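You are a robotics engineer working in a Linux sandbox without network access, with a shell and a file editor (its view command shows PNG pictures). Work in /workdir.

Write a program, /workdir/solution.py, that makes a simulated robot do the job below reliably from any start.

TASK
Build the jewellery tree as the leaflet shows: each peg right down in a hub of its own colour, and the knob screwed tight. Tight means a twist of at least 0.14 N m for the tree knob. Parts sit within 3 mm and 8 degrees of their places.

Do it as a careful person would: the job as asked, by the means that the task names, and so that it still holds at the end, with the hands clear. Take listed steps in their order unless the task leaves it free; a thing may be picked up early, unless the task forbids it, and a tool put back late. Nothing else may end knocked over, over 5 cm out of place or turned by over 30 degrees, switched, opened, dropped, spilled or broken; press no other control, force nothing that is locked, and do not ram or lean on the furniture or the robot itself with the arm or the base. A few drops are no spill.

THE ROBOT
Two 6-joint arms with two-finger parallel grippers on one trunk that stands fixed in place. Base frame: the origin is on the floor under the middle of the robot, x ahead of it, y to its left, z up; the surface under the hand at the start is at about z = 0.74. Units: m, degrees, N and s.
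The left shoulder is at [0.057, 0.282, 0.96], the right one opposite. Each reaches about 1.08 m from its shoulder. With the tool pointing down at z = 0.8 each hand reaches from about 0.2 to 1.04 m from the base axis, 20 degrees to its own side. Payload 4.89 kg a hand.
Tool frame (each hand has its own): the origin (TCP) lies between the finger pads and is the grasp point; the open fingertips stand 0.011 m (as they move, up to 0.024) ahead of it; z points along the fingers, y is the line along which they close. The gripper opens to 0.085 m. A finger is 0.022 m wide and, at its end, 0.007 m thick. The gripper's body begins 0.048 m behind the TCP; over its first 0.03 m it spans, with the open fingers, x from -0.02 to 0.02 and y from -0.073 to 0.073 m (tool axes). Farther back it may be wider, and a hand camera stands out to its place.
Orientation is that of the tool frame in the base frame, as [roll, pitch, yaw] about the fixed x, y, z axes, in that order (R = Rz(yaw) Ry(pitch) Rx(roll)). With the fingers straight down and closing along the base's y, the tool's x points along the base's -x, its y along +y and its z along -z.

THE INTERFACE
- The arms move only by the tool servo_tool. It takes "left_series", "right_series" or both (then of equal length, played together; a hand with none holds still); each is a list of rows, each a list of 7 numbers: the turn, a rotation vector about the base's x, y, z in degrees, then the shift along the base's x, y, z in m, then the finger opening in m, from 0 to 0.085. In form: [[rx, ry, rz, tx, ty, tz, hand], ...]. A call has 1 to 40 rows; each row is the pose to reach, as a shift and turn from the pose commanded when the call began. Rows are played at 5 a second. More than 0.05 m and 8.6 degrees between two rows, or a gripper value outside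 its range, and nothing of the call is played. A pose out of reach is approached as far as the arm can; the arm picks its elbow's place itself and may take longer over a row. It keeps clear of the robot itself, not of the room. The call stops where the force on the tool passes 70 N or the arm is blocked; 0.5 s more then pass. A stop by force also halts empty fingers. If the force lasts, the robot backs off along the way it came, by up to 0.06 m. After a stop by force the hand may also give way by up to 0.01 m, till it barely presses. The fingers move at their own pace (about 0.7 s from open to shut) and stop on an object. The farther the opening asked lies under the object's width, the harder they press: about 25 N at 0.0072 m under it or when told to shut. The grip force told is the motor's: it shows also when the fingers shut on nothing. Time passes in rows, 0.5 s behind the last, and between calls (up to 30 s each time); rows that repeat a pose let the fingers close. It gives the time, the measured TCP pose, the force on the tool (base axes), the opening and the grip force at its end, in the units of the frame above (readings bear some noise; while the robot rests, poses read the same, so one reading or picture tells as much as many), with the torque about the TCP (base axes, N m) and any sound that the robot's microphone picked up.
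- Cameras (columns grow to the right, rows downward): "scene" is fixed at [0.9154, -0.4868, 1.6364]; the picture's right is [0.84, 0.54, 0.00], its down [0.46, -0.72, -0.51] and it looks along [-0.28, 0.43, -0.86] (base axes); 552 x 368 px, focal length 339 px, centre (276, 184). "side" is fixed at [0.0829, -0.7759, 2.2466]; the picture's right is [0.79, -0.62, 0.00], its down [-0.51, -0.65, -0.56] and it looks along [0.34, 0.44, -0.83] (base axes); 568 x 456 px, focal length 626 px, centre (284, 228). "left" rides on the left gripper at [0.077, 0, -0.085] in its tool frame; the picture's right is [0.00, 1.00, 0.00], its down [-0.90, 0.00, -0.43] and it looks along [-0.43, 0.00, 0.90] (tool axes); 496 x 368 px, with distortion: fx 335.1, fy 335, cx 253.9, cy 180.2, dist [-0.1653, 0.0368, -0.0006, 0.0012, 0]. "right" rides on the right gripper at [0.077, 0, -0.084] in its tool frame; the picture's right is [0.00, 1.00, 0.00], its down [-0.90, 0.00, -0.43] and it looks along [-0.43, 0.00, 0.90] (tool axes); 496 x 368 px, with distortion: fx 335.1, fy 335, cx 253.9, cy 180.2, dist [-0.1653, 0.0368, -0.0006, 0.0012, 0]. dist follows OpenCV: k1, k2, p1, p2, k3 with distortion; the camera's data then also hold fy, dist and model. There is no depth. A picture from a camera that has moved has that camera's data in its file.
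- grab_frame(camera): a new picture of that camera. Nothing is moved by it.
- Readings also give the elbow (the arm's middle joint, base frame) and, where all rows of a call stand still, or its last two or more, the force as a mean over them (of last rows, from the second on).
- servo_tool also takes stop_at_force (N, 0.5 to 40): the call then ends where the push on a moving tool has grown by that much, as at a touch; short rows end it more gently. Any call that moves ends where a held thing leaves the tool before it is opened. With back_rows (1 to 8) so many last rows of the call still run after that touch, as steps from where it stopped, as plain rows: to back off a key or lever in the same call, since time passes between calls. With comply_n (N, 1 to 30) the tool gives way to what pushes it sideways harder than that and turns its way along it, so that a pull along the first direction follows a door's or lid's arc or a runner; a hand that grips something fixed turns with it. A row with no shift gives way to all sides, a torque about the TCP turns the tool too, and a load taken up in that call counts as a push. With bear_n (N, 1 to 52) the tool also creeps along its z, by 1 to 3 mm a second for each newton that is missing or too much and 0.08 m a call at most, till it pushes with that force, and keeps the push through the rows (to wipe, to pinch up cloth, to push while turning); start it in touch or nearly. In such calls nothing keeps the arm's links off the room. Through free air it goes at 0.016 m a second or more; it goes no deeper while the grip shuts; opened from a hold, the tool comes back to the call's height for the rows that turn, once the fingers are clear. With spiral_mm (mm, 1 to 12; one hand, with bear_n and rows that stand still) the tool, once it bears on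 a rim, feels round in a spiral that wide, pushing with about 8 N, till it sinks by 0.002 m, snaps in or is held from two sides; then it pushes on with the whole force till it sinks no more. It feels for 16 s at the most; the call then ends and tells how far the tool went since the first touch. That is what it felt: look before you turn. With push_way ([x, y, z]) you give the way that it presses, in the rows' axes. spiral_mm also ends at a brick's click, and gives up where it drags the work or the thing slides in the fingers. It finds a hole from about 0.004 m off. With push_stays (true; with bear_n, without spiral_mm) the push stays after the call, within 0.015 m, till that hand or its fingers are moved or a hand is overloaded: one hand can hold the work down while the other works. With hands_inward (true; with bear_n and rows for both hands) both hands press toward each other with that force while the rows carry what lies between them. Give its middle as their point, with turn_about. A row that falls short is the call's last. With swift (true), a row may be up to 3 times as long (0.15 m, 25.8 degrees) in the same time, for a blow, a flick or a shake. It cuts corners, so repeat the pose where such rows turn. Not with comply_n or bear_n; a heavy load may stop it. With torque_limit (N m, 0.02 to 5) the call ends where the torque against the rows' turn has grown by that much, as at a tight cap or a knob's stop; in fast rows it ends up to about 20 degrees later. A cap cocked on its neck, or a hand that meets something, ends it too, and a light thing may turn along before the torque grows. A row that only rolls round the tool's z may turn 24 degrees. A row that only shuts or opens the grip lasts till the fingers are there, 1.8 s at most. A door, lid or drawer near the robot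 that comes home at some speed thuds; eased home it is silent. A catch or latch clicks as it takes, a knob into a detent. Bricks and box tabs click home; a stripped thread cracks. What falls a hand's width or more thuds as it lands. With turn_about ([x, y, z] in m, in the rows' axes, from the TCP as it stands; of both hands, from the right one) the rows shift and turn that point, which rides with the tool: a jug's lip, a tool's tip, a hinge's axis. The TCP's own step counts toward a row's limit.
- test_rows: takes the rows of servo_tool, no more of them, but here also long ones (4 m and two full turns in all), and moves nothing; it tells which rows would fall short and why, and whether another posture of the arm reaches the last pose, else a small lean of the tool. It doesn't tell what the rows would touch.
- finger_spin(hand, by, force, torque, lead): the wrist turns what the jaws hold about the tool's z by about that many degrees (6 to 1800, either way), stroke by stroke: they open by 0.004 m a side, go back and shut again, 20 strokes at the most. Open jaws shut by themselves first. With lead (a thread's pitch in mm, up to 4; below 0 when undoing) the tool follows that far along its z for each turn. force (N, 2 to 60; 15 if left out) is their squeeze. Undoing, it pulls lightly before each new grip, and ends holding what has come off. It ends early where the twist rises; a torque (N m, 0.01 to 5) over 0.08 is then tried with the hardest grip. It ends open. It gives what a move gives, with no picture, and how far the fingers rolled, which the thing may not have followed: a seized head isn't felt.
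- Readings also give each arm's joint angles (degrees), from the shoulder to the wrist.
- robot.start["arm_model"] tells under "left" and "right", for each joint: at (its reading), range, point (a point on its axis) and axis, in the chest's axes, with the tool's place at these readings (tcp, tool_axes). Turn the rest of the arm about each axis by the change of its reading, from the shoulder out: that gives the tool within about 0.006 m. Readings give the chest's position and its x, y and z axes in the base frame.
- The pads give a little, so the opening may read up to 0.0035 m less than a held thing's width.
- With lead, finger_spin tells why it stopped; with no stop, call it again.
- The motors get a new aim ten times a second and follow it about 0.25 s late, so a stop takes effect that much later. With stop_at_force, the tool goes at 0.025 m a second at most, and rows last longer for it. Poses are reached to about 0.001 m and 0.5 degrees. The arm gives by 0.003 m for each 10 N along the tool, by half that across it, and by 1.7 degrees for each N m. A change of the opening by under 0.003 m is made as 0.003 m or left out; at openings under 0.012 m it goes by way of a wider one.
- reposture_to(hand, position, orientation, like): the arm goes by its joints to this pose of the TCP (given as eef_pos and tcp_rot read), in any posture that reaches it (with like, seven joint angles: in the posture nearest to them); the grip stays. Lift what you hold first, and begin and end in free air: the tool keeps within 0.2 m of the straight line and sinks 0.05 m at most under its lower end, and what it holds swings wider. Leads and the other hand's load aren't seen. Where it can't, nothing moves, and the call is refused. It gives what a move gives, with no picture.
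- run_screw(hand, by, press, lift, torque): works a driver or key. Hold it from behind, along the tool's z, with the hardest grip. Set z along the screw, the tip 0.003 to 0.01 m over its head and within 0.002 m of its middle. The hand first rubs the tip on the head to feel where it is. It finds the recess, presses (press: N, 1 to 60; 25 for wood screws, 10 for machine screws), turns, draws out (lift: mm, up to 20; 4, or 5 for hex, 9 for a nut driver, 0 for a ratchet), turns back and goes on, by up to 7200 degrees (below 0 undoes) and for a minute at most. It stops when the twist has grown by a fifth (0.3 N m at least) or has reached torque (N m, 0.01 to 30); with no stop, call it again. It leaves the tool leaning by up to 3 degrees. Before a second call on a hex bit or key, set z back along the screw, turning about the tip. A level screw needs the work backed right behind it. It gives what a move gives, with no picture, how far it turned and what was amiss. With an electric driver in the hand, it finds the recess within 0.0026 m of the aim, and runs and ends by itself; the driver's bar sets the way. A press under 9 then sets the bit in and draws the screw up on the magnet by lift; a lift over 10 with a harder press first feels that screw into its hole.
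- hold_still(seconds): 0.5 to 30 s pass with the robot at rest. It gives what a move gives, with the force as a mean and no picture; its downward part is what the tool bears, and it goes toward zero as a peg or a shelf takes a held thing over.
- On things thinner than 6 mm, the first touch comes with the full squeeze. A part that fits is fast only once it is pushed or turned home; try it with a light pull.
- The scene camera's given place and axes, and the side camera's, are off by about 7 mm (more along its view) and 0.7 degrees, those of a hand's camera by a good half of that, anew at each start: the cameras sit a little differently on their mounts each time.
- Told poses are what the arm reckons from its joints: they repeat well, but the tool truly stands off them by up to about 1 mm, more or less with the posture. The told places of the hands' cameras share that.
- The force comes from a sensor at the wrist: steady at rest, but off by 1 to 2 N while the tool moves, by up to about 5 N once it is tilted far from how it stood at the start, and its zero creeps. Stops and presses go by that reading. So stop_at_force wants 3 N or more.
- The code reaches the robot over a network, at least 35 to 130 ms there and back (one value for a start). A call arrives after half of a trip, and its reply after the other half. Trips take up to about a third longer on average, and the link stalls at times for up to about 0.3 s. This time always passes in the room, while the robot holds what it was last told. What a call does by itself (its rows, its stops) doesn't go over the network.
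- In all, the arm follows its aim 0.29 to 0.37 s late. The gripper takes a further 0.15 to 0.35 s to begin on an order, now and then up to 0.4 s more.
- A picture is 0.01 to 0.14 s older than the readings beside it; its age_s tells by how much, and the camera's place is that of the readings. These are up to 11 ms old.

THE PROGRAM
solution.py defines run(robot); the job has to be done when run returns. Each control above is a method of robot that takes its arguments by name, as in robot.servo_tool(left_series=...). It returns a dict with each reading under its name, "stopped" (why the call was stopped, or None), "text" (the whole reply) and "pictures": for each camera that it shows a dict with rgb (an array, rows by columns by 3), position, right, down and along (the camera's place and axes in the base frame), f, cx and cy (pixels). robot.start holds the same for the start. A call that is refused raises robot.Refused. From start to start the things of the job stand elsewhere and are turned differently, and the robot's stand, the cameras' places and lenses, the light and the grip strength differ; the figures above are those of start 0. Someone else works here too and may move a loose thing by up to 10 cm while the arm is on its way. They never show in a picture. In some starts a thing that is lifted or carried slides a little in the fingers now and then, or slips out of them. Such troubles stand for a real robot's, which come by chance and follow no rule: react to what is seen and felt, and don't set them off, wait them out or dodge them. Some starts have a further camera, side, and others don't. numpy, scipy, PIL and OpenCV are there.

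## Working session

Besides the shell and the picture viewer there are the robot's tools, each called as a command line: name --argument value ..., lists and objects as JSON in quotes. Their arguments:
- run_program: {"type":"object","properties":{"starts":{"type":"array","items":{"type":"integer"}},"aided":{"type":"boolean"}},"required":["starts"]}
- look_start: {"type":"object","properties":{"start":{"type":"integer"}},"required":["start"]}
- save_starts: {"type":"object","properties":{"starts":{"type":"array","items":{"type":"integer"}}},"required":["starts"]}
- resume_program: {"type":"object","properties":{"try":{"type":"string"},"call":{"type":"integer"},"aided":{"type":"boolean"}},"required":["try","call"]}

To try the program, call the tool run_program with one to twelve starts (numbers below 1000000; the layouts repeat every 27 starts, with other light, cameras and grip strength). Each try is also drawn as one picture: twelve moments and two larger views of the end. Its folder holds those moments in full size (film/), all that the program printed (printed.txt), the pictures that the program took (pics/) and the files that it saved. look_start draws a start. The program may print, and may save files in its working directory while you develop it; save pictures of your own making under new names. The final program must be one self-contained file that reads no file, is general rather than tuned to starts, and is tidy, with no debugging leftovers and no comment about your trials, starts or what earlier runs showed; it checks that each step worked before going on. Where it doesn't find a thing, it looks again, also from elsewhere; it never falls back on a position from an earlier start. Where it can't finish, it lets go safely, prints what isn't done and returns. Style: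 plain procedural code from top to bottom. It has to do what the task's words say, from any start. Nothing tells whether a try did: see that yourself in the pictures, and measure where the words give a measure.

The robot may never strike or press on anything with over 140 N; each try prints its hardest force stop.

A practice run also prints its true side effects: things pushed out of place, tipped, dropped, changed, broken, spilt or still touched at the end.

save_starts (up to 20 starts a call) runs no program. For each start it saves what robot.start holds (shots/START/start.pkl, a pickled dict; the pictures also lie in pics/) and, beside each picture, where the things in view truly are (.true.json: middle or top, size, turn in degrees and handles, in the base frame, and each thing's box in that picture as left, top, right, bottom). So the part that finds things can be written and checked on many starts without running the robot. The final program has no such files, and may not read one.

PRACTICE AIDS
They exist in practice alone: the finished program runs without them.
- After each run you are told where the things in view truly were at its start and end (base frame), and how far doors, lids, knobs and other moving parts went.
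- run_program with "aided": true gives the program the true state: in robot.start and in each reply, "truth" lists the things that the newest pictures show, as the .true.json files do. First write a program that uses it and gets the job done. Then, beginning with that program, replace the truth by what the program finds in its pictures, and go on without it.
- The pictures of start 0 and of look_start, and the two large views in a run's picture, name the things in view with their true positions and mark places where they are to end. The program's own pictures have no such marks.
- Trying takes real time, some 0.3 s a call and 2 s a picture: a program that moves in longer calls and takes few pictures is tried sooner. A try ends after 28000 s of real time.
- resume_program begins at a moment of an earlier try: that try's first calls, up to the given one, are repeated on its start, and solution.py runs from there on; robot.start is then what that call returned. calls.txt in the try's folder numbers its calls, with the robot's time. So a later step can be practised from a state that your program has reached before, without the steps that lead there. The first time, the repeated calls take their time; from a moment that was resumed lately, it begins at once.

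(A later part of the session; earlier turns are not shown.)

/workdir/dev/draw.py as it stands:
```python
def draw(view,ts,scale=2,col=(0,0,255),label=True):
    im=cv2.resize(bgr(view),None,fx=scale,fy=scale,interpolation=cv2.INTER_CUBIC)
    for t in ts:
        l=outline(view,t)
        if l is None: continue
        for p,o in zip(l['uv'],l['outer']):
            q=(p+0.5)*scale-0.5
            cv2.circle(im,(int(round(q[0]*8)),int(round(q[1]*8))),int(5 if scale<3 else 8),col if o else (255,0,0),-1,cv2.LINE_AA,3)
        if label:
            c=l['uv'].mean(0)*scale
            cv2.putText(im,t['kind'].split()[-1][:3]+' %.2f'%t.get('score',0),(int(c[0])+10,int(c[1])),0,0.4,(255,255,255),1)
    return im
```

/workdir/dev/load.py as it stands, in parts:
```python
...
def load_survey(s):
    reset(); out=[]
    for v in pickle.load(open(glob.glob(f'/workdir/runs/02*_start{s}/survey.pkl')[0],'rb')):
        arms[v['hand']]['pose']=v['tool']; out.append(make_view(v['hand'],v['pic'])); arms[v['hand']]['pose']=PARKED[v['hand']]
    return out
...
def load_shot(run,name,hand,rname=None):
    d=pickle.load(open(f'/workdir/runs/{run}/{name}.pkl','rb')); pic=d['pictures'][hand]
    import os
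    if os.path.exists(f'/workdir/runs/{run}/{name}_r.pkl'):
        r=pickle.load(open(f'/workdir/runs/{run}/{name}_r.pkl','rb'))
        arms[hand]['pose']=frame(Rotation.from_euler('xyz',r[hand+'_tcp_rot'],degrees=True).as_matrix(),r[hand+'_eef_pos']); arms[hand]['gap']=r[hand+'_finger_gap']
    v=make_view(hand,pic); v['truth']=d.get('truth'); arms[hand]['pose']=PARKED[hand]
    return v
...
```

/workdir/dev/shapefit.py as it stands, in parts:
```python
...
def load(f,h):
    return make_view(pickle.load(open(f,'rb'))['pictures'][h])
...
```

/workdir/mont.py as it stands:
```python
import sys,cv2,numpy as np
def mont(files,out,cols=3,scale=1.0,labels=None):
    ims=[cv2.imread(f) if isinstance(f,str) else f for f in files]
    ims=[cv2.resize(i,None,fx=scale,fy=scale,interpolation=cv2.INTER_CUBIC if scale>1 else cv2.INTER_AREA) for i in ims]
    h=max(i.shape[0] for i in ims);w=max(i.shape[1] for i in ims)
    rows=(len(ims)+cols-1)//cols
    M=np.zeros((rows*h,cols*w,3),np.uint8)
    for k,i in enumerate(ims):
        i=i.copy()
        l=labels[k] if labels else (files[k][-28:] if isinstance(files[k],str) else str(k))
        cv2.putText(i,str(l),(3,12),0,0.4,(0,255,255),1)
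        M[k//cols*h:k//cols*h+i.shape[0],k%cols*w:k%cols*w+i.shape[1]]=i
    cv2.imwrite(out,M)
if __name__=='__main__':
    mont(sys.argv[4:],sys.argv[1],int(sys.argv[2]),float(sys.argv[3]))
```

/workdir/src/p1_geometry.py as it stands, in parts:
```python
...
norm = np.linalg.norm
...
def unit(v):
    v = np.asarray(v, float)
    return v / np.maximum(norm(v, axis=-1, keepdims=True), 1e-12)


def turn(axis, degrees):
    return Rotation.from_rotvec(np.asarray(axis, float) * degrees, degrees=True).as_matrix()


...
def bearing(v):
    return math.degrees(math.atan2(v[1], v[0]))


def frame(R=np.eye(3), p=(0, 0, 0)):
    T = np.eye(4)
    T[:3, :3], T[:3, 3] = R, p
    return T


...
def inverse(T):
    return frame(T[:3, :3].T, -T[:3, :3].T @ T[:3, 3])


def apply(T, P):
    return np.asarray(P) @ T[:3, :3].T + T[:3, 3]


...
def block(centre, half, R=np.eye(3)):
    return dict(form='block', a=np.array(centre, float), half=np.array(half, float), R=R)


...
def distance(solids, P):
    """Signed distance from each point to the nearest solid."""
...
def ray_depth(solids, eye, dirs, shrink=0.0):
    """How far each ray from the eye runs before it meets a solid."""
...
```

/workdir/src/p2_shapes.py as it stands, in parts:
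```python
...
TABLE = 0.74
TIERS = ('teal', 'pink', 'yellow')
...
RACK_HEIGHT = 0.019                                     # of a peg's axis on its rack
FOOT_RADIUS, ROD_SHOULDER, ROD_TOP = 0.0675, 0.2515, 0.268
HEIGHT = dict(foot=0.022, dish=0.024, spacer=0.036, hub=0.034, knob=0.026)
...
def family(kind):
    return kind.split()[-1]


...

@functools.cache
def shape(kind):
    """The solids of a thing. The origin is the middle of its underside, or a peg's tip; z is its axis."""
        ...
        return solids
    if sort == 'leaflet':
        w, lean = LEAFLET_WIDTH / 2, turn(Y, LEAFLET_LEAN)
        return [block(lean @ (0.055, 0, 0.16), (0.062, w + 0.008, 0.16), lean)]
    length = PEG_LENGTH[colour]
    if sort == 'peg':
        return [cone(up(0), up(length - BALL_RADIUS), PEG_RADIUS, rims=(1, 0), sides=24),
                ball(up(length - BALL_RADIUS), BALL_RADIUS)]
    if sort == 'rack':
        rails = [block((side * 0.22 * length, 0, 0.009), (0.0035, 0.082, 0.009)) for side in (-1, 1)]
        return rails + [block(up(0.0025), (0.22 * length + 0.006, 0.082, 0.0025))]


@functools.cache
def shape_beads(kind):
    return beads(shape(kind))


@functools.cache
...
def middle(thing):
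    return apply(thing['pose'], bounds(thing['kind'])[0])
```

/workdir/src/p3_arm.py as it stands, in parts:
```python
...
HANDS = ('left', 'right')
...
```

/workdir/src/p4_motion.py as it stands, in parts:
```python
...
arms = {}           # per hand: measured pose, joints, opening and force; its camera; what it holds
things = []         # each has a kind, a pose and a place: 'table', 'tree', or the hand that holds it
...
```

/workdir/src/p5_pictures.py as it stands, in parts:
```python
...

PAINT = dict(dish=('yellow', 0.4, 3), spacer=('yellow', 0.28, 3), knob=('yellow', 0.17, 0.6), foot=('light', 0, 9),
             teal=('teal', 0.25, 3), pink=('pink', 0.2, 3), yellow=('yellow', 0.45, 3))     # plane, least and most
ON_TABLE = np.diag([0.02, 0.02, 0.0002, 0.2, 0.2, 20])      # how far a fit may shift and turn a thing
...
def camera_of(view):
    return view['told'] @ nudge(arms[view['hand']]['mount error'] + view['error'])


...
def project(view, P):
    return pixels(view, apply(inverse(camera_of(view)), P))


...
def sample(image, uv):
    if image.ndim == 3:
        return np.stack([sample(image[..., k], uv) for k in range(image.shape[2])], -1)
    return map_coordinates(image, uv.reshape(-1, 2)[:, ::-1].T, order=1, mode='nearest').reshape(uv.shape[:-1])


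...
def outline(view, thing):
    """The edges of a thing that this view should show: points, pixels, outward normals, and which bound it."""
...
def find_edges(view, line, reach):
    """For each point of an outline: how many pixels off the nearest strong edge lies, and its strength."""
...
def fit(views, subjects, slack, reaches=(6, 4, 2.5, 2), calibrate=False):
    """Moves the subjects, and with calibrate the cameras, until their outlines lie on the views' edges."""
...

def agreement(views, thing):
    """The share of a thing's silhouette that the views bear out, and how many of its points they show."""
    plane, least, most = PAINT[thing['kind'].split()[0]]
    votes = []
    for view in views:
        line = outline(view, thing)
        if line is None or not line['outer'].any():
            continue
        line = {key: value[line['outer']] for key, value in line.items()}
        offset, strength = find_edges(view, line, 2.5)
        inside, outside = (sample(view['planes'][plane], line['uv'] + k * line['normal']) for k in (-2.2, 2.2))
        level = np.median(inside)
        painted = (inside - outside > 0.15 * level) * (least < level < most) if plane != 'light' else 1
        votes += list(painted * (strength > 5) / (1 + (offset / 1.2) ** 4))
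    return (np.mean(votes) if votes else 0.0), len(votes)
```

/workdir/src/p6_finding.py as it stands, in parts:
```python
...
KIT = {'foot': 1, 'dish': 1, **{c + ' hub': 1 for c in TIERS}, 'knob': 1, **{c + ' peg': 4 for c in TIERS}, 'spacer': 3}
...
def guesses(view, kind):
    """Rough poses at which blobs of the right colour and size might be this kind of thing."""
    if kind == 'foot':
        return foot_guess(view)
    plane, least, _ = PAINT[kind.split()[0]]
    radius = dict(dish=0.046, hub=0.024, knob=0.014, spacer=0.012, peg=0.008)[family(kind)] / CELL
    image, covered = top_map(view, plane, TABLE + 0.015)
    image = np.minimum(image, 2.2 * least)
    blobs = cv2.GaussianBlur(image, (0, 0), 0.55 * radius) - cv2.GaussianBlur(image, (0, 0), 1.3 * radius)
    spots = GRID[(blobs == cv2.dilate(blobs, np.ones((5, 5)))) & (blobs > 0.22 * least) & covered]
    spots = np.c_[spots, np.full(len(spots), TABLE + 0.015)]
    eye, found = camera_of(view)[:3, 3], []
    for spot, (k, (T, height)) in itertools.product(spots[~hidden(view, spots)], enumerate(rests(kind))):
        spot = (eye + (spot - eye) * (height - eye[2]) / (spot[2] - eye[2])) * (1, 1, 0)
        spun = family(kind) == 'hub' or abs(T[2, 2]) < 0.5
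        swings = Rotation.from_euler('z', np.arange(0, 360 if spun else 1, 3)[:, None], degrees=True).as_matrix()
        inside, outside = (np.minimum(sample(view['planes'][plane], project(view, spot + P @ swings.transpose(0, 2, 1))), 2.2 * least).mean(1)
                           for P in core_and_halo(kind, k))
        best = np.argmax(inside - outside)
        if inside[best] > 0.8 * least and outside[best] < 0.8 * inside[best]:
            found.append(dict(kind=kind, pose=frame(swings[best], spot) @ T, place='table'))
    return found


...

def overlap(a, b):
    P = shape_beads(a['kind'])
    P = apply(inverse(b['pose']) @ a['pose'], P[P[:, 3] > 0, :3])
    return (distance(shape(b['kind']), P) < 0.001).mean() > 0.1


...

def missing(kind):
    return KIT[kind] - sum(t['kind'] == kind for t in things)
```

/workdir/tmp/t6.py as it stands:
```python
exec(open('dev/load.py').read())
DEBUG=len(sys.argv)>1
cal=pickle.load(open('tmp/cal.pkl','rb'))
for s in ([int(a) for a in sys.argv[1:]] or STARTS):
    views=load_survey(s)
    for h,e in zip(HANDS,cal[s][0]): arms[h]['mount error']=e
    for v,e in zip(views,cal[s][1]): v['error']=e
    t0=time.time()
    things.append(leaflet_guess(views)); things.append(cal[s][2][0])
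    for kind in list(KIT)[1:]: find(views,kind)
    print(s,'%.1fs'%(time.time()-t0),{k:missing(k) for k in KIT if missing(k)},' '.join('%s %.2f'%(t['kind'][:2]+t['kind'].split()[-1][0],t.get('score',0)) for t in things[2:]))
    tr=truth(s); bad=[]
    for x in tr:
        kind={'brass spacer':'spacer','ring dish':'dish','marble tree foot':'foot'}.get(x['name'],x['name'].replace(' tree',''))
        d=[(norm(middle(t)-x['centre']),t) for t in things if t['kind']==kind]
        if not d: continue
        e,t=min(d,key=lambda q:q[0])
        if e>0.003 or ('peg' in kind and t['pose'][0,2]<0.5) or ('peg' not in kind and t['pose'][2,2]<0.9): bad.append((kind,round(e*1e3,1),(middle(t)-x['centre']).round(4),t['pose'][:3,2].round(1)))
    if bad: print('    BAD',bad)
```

View /workdir/tmp/a.png

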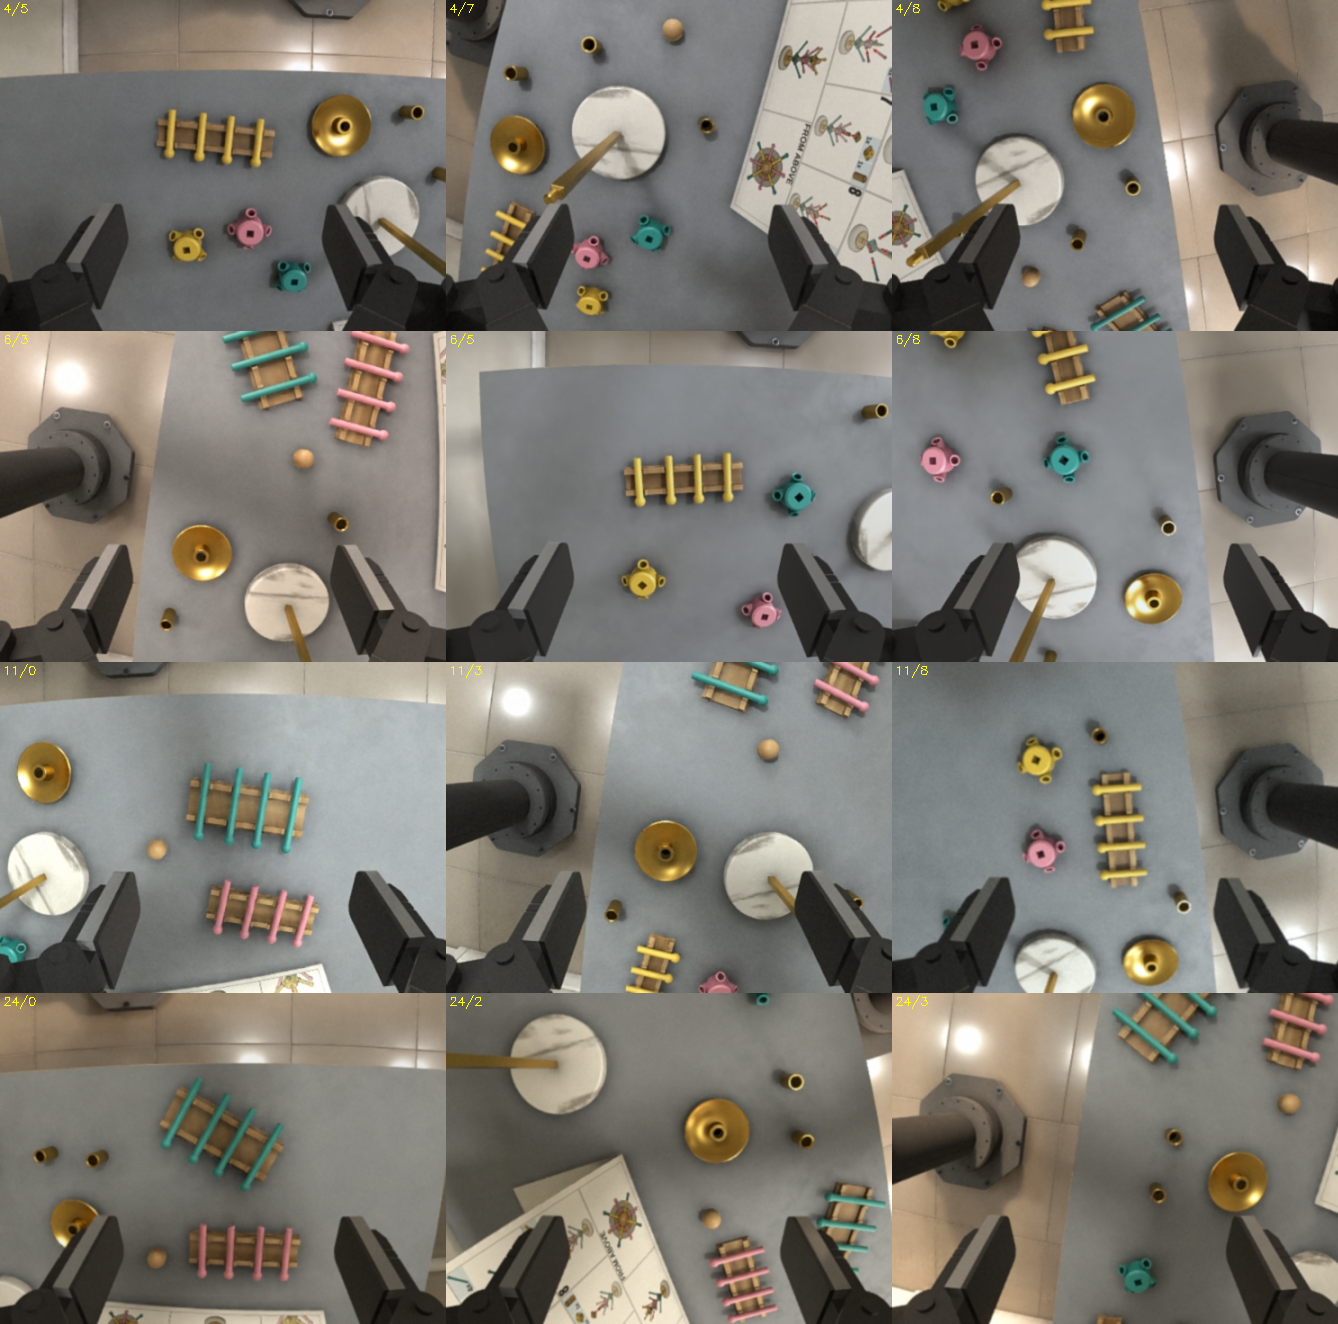

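```bash
cd /workdir && python - <<'EOF'
p='src/p5_pictures.py'; s=open(p).read()
a=s.index("def agreement(")
s=s[:a]+'''def agreement(views, thing):
    """How well the views bear out a thing's silhouette and its inner edges, and how many points they show."""
    plane, least, most = PAINT[thing['kind'].split()[0]]
    outer, inner = [], []
    for view in views:
        line = outline(view, thing)
        if line is None or not line['outer'].any():
            continue
        offset, strength = find_edges(view, line, 1.75)
        on_edge = (strength > 5) / (1 + (offset / 1.2) ** 4)
        inside, outside = (sample(view['planes'][plane], line['uv'] + k * line['normal']) for k in (-2.2, 2.2))
        level = np.percentile(inside[line['outer']], 60)
        if thing['kind'] in ('dish', 'spacer'):
            inside = np.maximum(inside, level)          # brass glints white in places
        painted = (inside - outside > 0.15 * level) * (least < level < most) if plane != 'light' else 1
        outer += list((on_edge * painted)[line['outer']])
        inner += list(on_edge[~line['outer']])
    return sum(outer) / max(len(outer), 1), sum(inner) / (len(inner) + 10), len(outer)
'''
s=s.replace("spacer=('yellow', 0.28, 3)","spacer=('yellow', 0.24, 3)")
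open(p,'w').write(s)
p='src/p6_finding.py'; s=open(p).read()
s=s.replace("""            found.append(dict(kind=kind, pose=frame(swings[best], spot) @ T, place='table'))
    return found""","""            found.append(dict(kind=kind, pose=frame(swings[best], spot) @ T, place='table', score=(inside - outside)[best]))
    return sorted(found, key=lambda t: -t['score'])[:5 * KIT[kind] + 2]""")
a=s.index("def overlap(")
s=s[:a]+'''def missing(kind):
    return KIT[kind] - sum(t['kind'] == kind for t in things)


def rate(views, thing):
    """Notes on a thing how well it fits the views; the rank settles rivalries for one blob."""
    thing['score'], inner, points = agreement(views, thing)
    on_rack = abs(thing['pose'][2, 3] - TABLE - RACK_HEIGHT) < 0.002
    thing['rank'] = thing['score'] + (0.04 * on_rack if family(thing['kind']) == 'peg' else 0.3 * inner) - 3 / (points + 1)
    return thing['score'] if points > 25 else 0.0


def sightings(views, kind):
    """Candidates for a kind of thing, each fitted to the one view that suggested it, the best first."""
    found = []
    for view in views:
        for thing in guesses(view, kind):
            fit([view], [thing], ON_TABLE, (5, 3))
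            if rate([view], thing) > 0.45:
                found.append({**thing, 'view': view})
    return sorted(found, key=lambda t: -t['rank'])


def taken(thing):
    """Whether a known thing fills the place of a candidate, or one of its kind explains its blob."""
    P = shape_beads(thing['kind'])
    P, eye = apply(thing['pose'], P[P[:, 3] > 0, :3]), camera_of(thing['view'])[:3, 3]
    for known in things:
        back, solids = inverse(known['pose']), shape(known['kind'])
        if (distance(solids, apply(back, P)) < 0.001).mean() > 0.15:
            return True
        if known['kind'] == thing['kind'] and np.isfinite(ray_depth(solids, apply(back, eye), unit(P - eye) @ back[:3, :3].T)).mean() > 0.5:
            return True
    return False


def find(views, kind):
    """Adds the things of a kind that the views show and that are not yet known."""
    rivals = []
    for thing in sightings(views, kind):
        if not any(norm(middle(thing) - middle(t)) < 0.004 and thing['pose'][:3, 2] @ t['pose'][:3, 2] > 0.99 for t in rivals):
            rivals.append(thing)
    for thing in rivals:
        fit(views, [thing], ON_TABLE, (4, 2.5, 2))
    for thing in sorted([t for t in rivals if rate(views, t) > 0.55], key=lambda t: -t['rank']):
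        if DEBUG and not taken(thing): print('      ',kind,round(thing['score'],2),round(thing['rank'],2),thing['pose'][:3,3].round(3),thing['pose'][:3,2].round(1),'' if missing(kind) else 'EXTRA')
        if missing(kind) and not taken(thing):
            things.append(thing)


def add_rack(colour):
    """A rack lies under its four pegs."""
    pegs = [t for t in things if t['kind'] == colour + ' peg']
    if len(pegs) == 4:
        centre, along = np.mean([middle(t) for t in pegs], 0), np.sum([t['pose'][:3, 2] for t in pegs], 0)
        things.append(dict(kind=colour + ' rack', pose=frame(turn(Z, bearing(along)), (*centre[:2], TABLE)), place='table'))
'''
open(p,'w').write(s)
EOF
sed -i 's/    for kind in list(KIT)\[1:\]: find(views,kind)/    for kind in list(KIT)[1:]:\n        find(views,kind)\n        if "peg" in kind: add_rack(kind.split()[0])/; s/^DEBUG=.*/DEBUG=True/' tmp/t6.py
python tmp/t6.py | grep -E "EXTRA|BAD|^[0-9]"
```

```text
0 18.6s {} did 0.99 teh 0.87 pih 0.90 yeh 0.89 knk 0.95 tep 0.97 tep 0.96 tep 0.95 tep 0.92 ter 0.00 pip 0.87 pip 0.85 pip 0.83 pip 0.82 pir 0.00 yep 0.93 yep 0.92 yep 0.92 yep 0.90 yer 0.00 sps 0.90 sps 0.88 sps 0.86
       spacer 0.57 0.65 [0.752 0.16  0.75 ] [ 0.9 -0.5  0. ] EXTRA
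4 17.3s {} did 0.97 teh 0.87 pih 0.91 yeh 0.91 knk 0.92 tep 0.91 tep 0.91 tep 0.89 tep 0.89 ter 0.00 pip 0.91 pip 0.91 pip 0.90 pip 0.88 pir 0.00 yep 1.00 yep 0.98 yep 0.96 yep 0.96 yer 0.00 sps 0.89 sps 0.90 sps 0.85
5 19.1s {} did 0.97 teh 0.87 pih 0.88 yeh 0.86 knk 0.87 tep 0.88 tep 0.88 tep 0.87 tep 0.83 ter 0.00 pip 0.80 pip 0.79 pip 0.79 pip 0.74 pir 0.00 yep 0.93 yep 0.92 yep 0.88 yep 0.87 yer 0.00 sps 0.86 sps 0.84 sps 0.88
6 17.5s {} did 0.98 teh 0.87 pih 0.89 yeh 0.92 knk 0.90 tep 0.97 tep 0.97 tep 0.95 tep 0.94 ter 0.00 pip 0.91 pip 0.91 pip 0.90 pip 0.87 pir 0.00 yep 0.87 yep 0.86 yep 0.85 yep 0.83 yer 0.00 sps 0.92 sps 0.88 sps 0.86
8 18.8s {} did 0.99 teh 0.90 pih 0.87 yeh 0.88 knk 0.93 tep 0.94 tep 0.92 tep 0.90 tep 0.90 ter 0.00 pip 0.84 pip 0.80 pip 0.79 pip 0.78 pir 0.00 yep 0.92 yep 0.92 yep 0.91 yep 0.89 yer 0.00 sps 0.92 sps 0.92 sps 0.88
       knob 0.56 0.61 [0.62  0.402 0.74 ] [-0.  0.  1.] EXTRA
       spacer 0.58 0.75 [0.775 0.356 0.75 ] [ 1.  -0.2  0. ] EXTRA
11 17.5s {} did 0.99 teh 0.88 pih 0.88 yeh 0.90 knk 0.93 tep 0.99 tep 0.95 tep 0.95 tep 0.95 ter 0.00 pip 0.90 pip 0.90 pip 0.87 pip 0.85 pir 0.00 yep 0.90 yep 0.90 yep 0.89 yep 0.89 yer 0.00 sps 0.94 sps 0.84 sps 0.80
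12 16.4s {} did 0.99 teh 0.87 pih 0.87 yeh 0.88 knk 0.92 tep 0.96 tep 0.96 tep 0.94 tep 0.93 ter 0.00 pip 0.83 pip 0.83 pip 0.75 pip 0.75 pir 0.00 yep 0.89 yep 0.88 yep 0.86 yep 0.84 yer 0.00 sps 0.92 sps 0.92 sps 0.84
       knob 0.61 0.68 [ 1.008 -0.259  0.74 ] [0. 0. 1.] EXTRA
       knob 0.55 0.61 [ 0.976 -0.202  0.74 ] [0. 0. 1.] EXTRA
13 19.0s {} did 0.98 teh 0.91 pih 0.91 yeh 0.92 knk 0.96 tep 0.94 tep 0.94 tep 0.94 tep 0.92 ter 0.00 pip 0.87 pip 0.87 pip 0.86 pip 0.85 pir 0.00 yep 0.96 yep 0.97 yep 0.96 yep 0.96 yer 0.00 sps 0.93 sps 0.89 sps 0.87
       spacer 0.7 0.79 [0.862 0.248 0.75 ] [ 1.  -0.3 -0. ] EXTRA
16 18.5s {} did 0.97 teh 0.90 pih 0.90 yeh 0.92 knk 0.96 tep 0.96 tep 0.95 tep 0.94 tep 0.93 ter 0.00 pip 0.86 pip 0.83 pip 0.80 pip 0.80 pir 0.00 yep 0.95 yep 0.94 yep 0.93 yep 0.91 yer 0.00 sps 0.88 sps 0.87 sps 0.81
       spacer 0.56 0.68 [0.864 0.163 0.75 ] [-1.  -0.3 -0. ] EXTRA
19 18.6s {} did 0.99 teh 0.83 pih 0.90 yeh 0.88 knk 0.96 tep 0.96 tep 0.95 tep 0.95 tep 0.91 ter 0.00 pip 0.92 pip 0.90 pip 0.88 pip 0.86 pir 0.00 yep 0.95 yep 0.97 yep 0.96 yep 0.93 yer 0.00 sps 0.83 sps 0.85 sps 0.81
22 15.7s {} did 0.98 teh 0.85 pih 0.86 yeh 0.86 knk 0.88 tep 0.90 tep 0.89 tep 0.88 tep 0.87 ter 0.00 pip 0.89 pip 0.88 pip 0.86 pip 0.85 pir 0.00 yep 0.92 yep 0.91 yep 0.91 yep 0.92 yer 0.00 sps 0.87 sps 0.92 sps 0.92
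       pink peg 0.58 0.56 [0.857 0.465 0.745] [-1.   0.1  0. ] EXTRA
       spacer 0.61 0.7 [0.816 0.325 0.75 ] [-1.  0. -0.] EXTRA
24 17.6s {} did 1.00 teh 0.87 pih 0.91 yeh 0.91 knk 0.93 tep 0.97 tep 0.93 tep 0.91 tep 0.90 ter 0.00 pip 0.89 pip 0.89 pip 0.86 pip 0.86 pir 0.00 yep 0.94 yep 0.94 yep 0.92 yep 0.91 yer 0.00 sps 0.91 sps 0.86 sps 0.85
```

```bash
cd /workdir && cat > tmp/t7.py <<'EOF'
exec(open('dev/load.py').read())
DEBUG=False
cal=pickle.load(open('tmp/cal.pkl','rb')); s=0
views=load_survey(s)
for h,e in zip(HANDS,cal[s][0]): arms[h]['mount error']=e
for v,e in zip(views,cal[s][1]): v['error']=e
for c in TIERS: find(views,c+' peg'); add_rack(c)
cl={n:load_shot('005_start0',n,'left' if n[:4] in('knob','tpeg') else 'right') for n in 'ypeg0 ypeg1 ypeg2 tpeg0 tpeg1'.split()}
cl['p']=views[1]
ims=[]
for n,v in cl.items():
    c={'y':'yellow','t':'teal','p':'pink'}[n[0]]
    r=[t for t in things if t['kind']==c+' rack'][0]
    im=draw(v,[t for t in things if t['kind']==c+' peg'],1.5,label=False)
    for b in shape(r['kind']):
        if b['form']!='block': continue
        C=np.array(list(itertools.product(*[(-h,h) for h in b['half']])))+b['a']
        for i,j in itertools.combinations(range(8),2):
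            if bin(i^j).count('1')==1:
                uv=project(v,apply(r['pose'],np.linspace(C[i],C[j],10)))*1.5+0.25
                cv2.polylines(im,[np.int32(uv*8)],False,(0,255,0),1,cv2.LINE_AA,3)
    ims.append(im)
mont(ims,'tmp/a.png',3,0.85)
EOF
python tmp/t7.py
```

```text
(no output)
```

View /workdir/tmp/a.png

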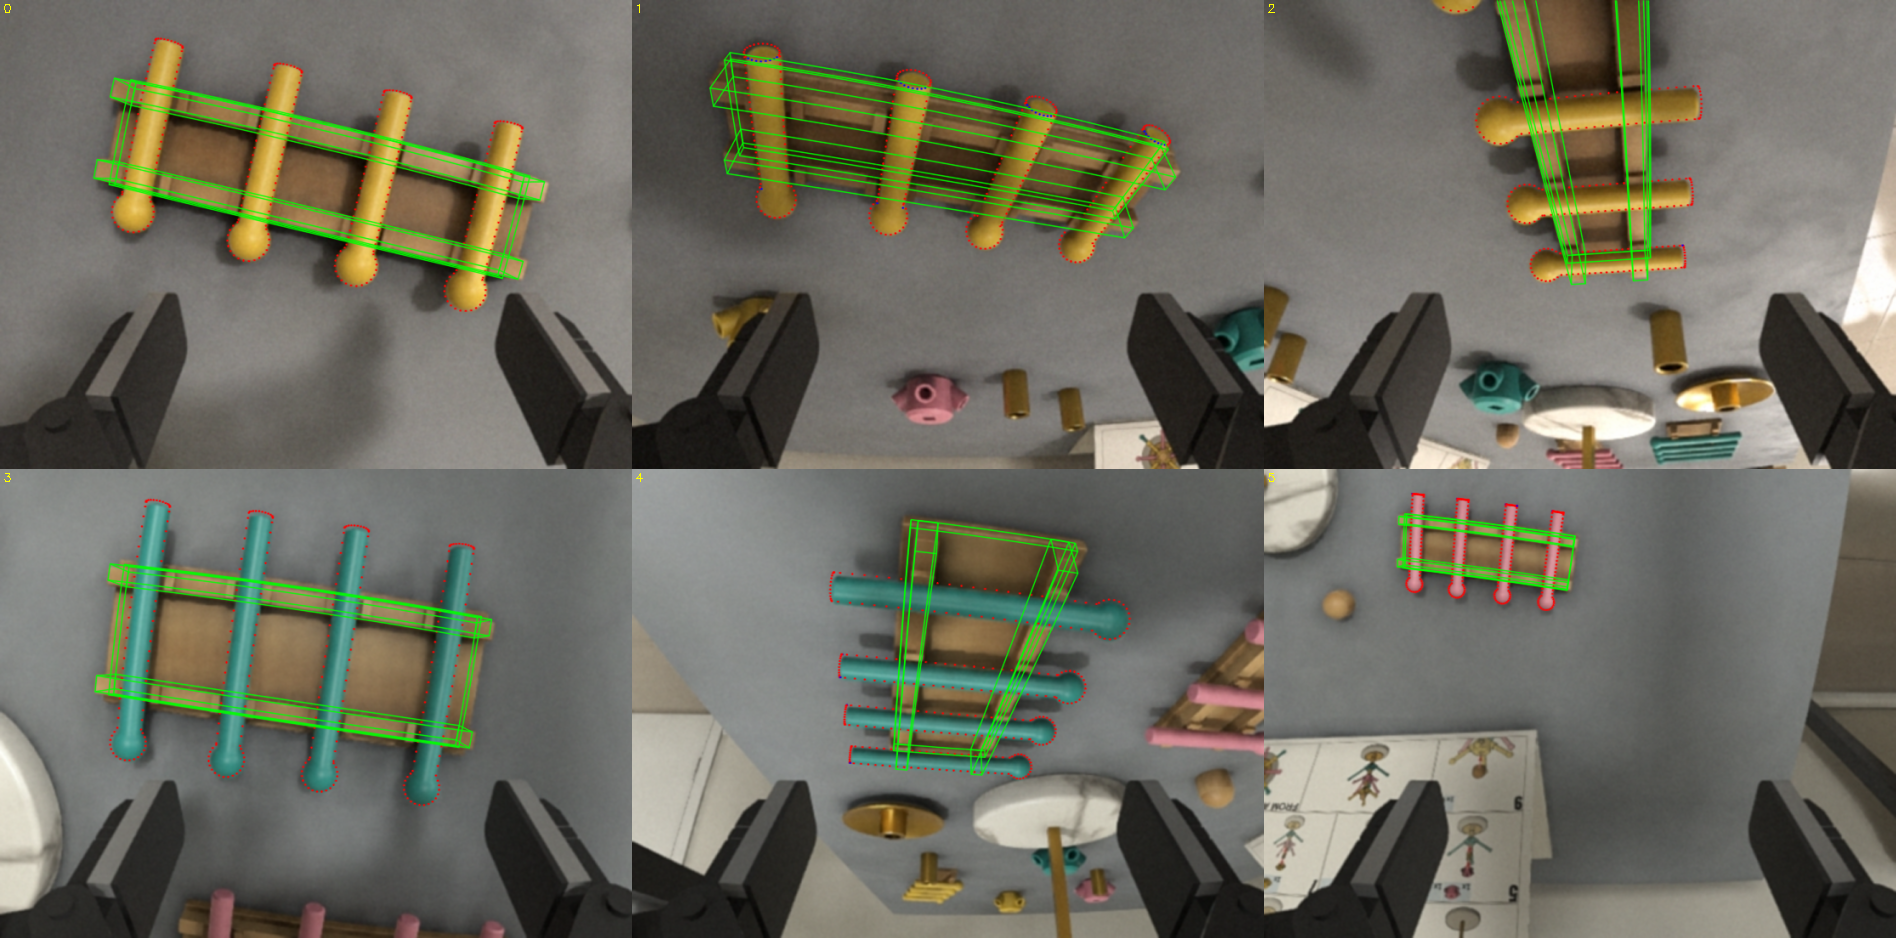

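```bash
cd /workdir && python - <<'EOF'
p='src/p2_shapes.py'; s=open(p).read()
a=s.index("    if sort == 'rack':"); b=s.index("@functools.cache\ndef shape_beads")
s=s[:a]+"""    if sort == 'rack':
        solids = [block(up(0.0025), (0.3 * length, 0.086, 0.0025))]
        for x in (-0.22 * length, 0.22 * length):
            solids.append(block((x, 0, 0.007), (0.0035, 0.082, 0.007)))
            solids += [block((x, y, 0.016), (0.0035, half, 0.003))
                       for y, half in ((-0.0765, 0.0055), (-0.042, 0.015), (0, 0.013), (0.042, 0.015), (0.0765, 0.0055))]
        return solids


"""+s[b:]
s=s.replace("FOOT_RADIUS, ROD_SHOULDER","RACK_NOTCHES = (-0.064, -0.02, 0.02, 0.064)\nFOOT_RADIUS, ROD_SHOULDER")
open(p,'w').write(s)
p='src/p6_finding.py'; s=open(p).read()
s=s.replace("""    P, eye = apply(thing['pose'], P[P[:, 3] > 0, :3]), camera_of(thing['view'])[:3, 3]
""","""    P, radius, eye = apply(thing['pose'], P[P[:, 3] > 0, :3]), P[P[:, 3] > 0, 3], camera_of(thing['view'])[:3, 3]
""").replace("(distance(solids, apply(back, P)) < 0.001).mean() > 0.15","(distance(solids, apply(back, P)) < radius - 0.0035).mean() > 0.15")
open(p,'w').write(s)
EOF
ls runs/018_start0/*.png runs/013_start0/*.png | tr '\n' ' '; sed -n 1,200p dev/e11.py | cut -c1-220; python - <<'EOF'
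import cv2,glob
from mont import mont
fs=sorted(glob.glob('/workdir/runs/018_start0/b*.png'))[:6]+sorted(f for f in glob.glob('/workdir/runs/013_start0/*.png') if 'film' not in f)[:6]
mont(fs,'/workdir/tmp/a.png',4,0.9)
EOF
```

```text
runs/013_start0/dish0.png runs/013_start0/dish1.png runs/013_start0/dish2.png runs/013_start0/film.png runs/013_start0/pink0.png runs/013_start0/pink1.png runs/013_start0/sp0.png runs/013_start0/sp1.png runs/013_start0/sp2.png runs/013_start0/teal0.png runs/013_start0/teal1.png runs/013_start0/teal2.png runs/018_start0/b1.png runs/018_start0/b20.892.png runs/018_start0/b20.962.png runs/018_start0/b30.892.png runs/018_start0/b30.962.png runs/018_start0/b40.892.png runs/018_start0/b40.962.png runs/018_start0/b50.892.png runs/018_start0/b50.962.png runs/018_start0/b60.892.png runs/018_start0/b60.962.png runs/018_start0/film.png runs/018_start0/k0.png runs/018_start0/k1.png runs/018_start0/k2.png runs/018_start0/k3.png runs/018_start0/k4.png runs/018_start0/k50.png runs/018_start0/k51.png runs/018_start0/k52.png runs/018_start0/k53.png runs/018_start0/k54.png runs/018_start0/pink2.png runs/018_start0/sp2.png runs/018_start0/yel2.png def stack(robot):
    init(robot)
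    h='right'; N=('foot',)
    rod=np.array([0.7114,0.0173,1.008]); seat=0.893
    for name,xy,w,w2,gap,zc,H in (('pink',(0.8537,-0.3352),49.5,47.4,0.04,0.014,0.034),('sp',(0.597,-0.155),0,10,0.021,0.010,0.036),('yel',(0.7273,-0.4342),13.1,2.4,0.04,0.014,0.034)):
        for attempt in range(3):
            c=np.array([0.011,0,0.0215 if gap>0.03 else 0.0235])
            R=down(w,45); g=np.array([*xy,0.741+zc])-R@c
            move(h,[*g[:2],1.06],R,g=gap+0.02); move(h,g+0.02*Zu); move(h,g,step=0.007,hold=1)
            move(h,g=0.0,hold=4); rep(name+' grip')
            R=down(w2,45); g2=rod+zc*Zu-R@c
            ok=not move(h,g+0.29*Zu)['stopped'] and not move(h,g2+0.025*Zu,R)['stopped']
            if ok: break
            rep('lost',names=('pink tree hub',))
            move(h,[0.7,-0.3,1.1],down(0),g=0.085)
            t=snap(h,'x')['truth']; t=t['things'] if isinstance(t,dict) else t
            t=[x for x in t if x['name']=='pink tree hub'][0]; print(t)
            xy=(t['centre'][0]-0.0003,t['centre'][1]+0.0008); w=(t['yaw']+45)%90
        g=g2
        move(h,g+0.004*Zu,hold=2)
        F0=np.array(S['r']['right_mean force']); off=np.zeros(3)
        for d in (0.012,0.015,0.017,0.019,0.022,0.03,0.06,0.1,0.14,0.18,0.22):
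            if d>1.008-seat-0.004: break
            move(h,g+off-d*Zu,step=0.006,hold=3); F=np.array(S['r']['right_mean force'])-F0
            off[:2]+=F[:2]/5000
            if F[2]>18: print('stuck',d,F); return
        move(h,g+off-(1.008-seat-0.004)*Zu,step=0.008,hold=1)
        move(h,g+off-(1.008-seat+0.004)*Zu,step=0.001,hold=1,stop_at_force=6); seat=S['r']['right_eef_pos'][2]-(g[2]-1.008); print('seat',seat,off); seat+=H
        move(h,g=gap+0.02,hold=3)
        move(h,S[h]['p']-0.06*hd(w2)+0.02*Zu,hold=1); snap(h,name+'2')
        move(h,[*S[h]['p'][:2],1.07]); rep('done',names=N)
def pegs(robot):
    h='right'; N=('foot',)
    tips=[np.array([0.5729,-0.2465,0.759]),np.array([0.5729-0.0094,-0.2465-0.041,0.759])]; az0=-13.5
    for tip,az,hz,roll in ((tips[0],-132.4,0.962,0),(tips[1],137.6-270+45,0.892,-25)):
        move(h,[0.55,-0.2,1.07]); 
        move(h,[0.6,-0.25,1.0],down(80,0),g=0.03)
        R=down(az0+180,42); p=tip+0.036*hd(az0)-0.008*Zu-R@[0.011,0,0.024]
        move(h,p+0.08*Zu,R); move(h,p+0.02*Zu,hold=2)
        move(h,p,step=0.004,hold=2,stop_at_force=5); rep('at',names=N)
        move(h,g=0.0,hold=4); rep('grip',names=N); snap(h,'b1')
        G=np.linalg.inv(fr(R,p))@pegframe(tip,az0,0)
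        move(h,p+0.3*Zu); rep('up',names=N)
        hub=np.array([0.7116,0.0168,hz+0.0006])
        mouth=hub+0.0283*hd(az)+0.0212*Zu
        def at(d):
            T=pegframe(mouth,az,40,roll); T[:3,3]-=d*T[:3,2]; T=T@np.linalg.inv(G); return T[:3,3],T[:3,:3]
        p,R=at(-0.06); print(p,R)
        move(h,p,R)
        move(h,*at(-0.003),hold=3); rep('before',names=N); snap(h,'b2%g'%hz)
        F0=np.array(S['r']['right_mean force']); A=pegframe(mouth,az,40,0)[:3,:3]
        p,R=look_at('left',mouth,0.22,-42,35,0.15); print(p)
        move('left',p+[0,0,0.1],R); move('left',p,R,hold=2); snap('left','b3%g'%hz)
        for d in np.arange(0,0.036,0.002):
            move(h,*at(d),step=0.001,hold=3); F=(np.array(S['r']['right_mean force'])-F0)@A
            t=S['r']['truth']; t=t['things'] if isinstance(t,dict) else t
            print('in %.3f'%d,F.round(1),((meas(S['r'],h)[0]-at(0)[0])@A*1000).round(1),[(x['centre'],x['yaw'],x['tilt']) for x in t if 'foot' in x['name']])
            if np.linalg.norm(F)>34: break
        snap('left','b4%g'%hz); snap(h,'b5%g'%hz)
        move(h,*at(d-0.008),step=0.002,hold=2); rep('back',names=N)
        move(h,g=0.03,hold=3); rep('open',names=N); snap('left','b6%g'%hz)
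        move(h,S[h]['p']-0.05*S[h]['R'][:,2]+0.02*Zu)
        move('left',S['left']['p']+[0,0.1,0.1])

def knob(robot):
    h='right'; N=('foot',)
    move('left',[0.55,0.4,1.1],down(0))
    move(h,[0.7,-0.15,1.1],down(0),g=0.05); move(h,[0.85,-0.1,1.05],down(30))
    k=np.array([0.8365,0.0715,0.766])
    move(h,[0.86,0.05,1.0],down(30)); move(h,k+0.06*Zu,down(30),hold=2); snap(h,'k0'); move(h,k,step=0.008,hold=1); move(h,g=0.0,hold=4); rep('knob grip'); snap(h,'k1')
    move(h,k+0.06*Zu); move(h,[0.85,0.07,1.06]); 
    g=np.array([0.7116,0.0168,1.008+0.026])
    move(h,g+0.03*Zu,down(0)); move(h,g+0.004*Zu,hold=2); snap(h,'k2')
    p,R=look_at('left',g-0.026*Zu,0.2,-80,55,0.15); move('left',p+0.05*Zu,R); move('left',p,R,hold=2); snap('left','k3')
    move(h,g-0.015*Zu,step=0.001,hold=1,stop_at_force=4); rep('touch',names=N); snap('left','k4')
    for i in range(5):
        r=robot.finger_spin(hand=h,by=1800,force=15,torque=0.2,lead=1.25); S['r']=r; S[h]['p'],S[h]['R']=meas(r,h); rep('spin',names=N); print({k:v for k,v in r.items() if not k.startswith(('left','right','chest','truth'
def run(robot):
    stack(robot); pegs(robot); knob(robot)
```

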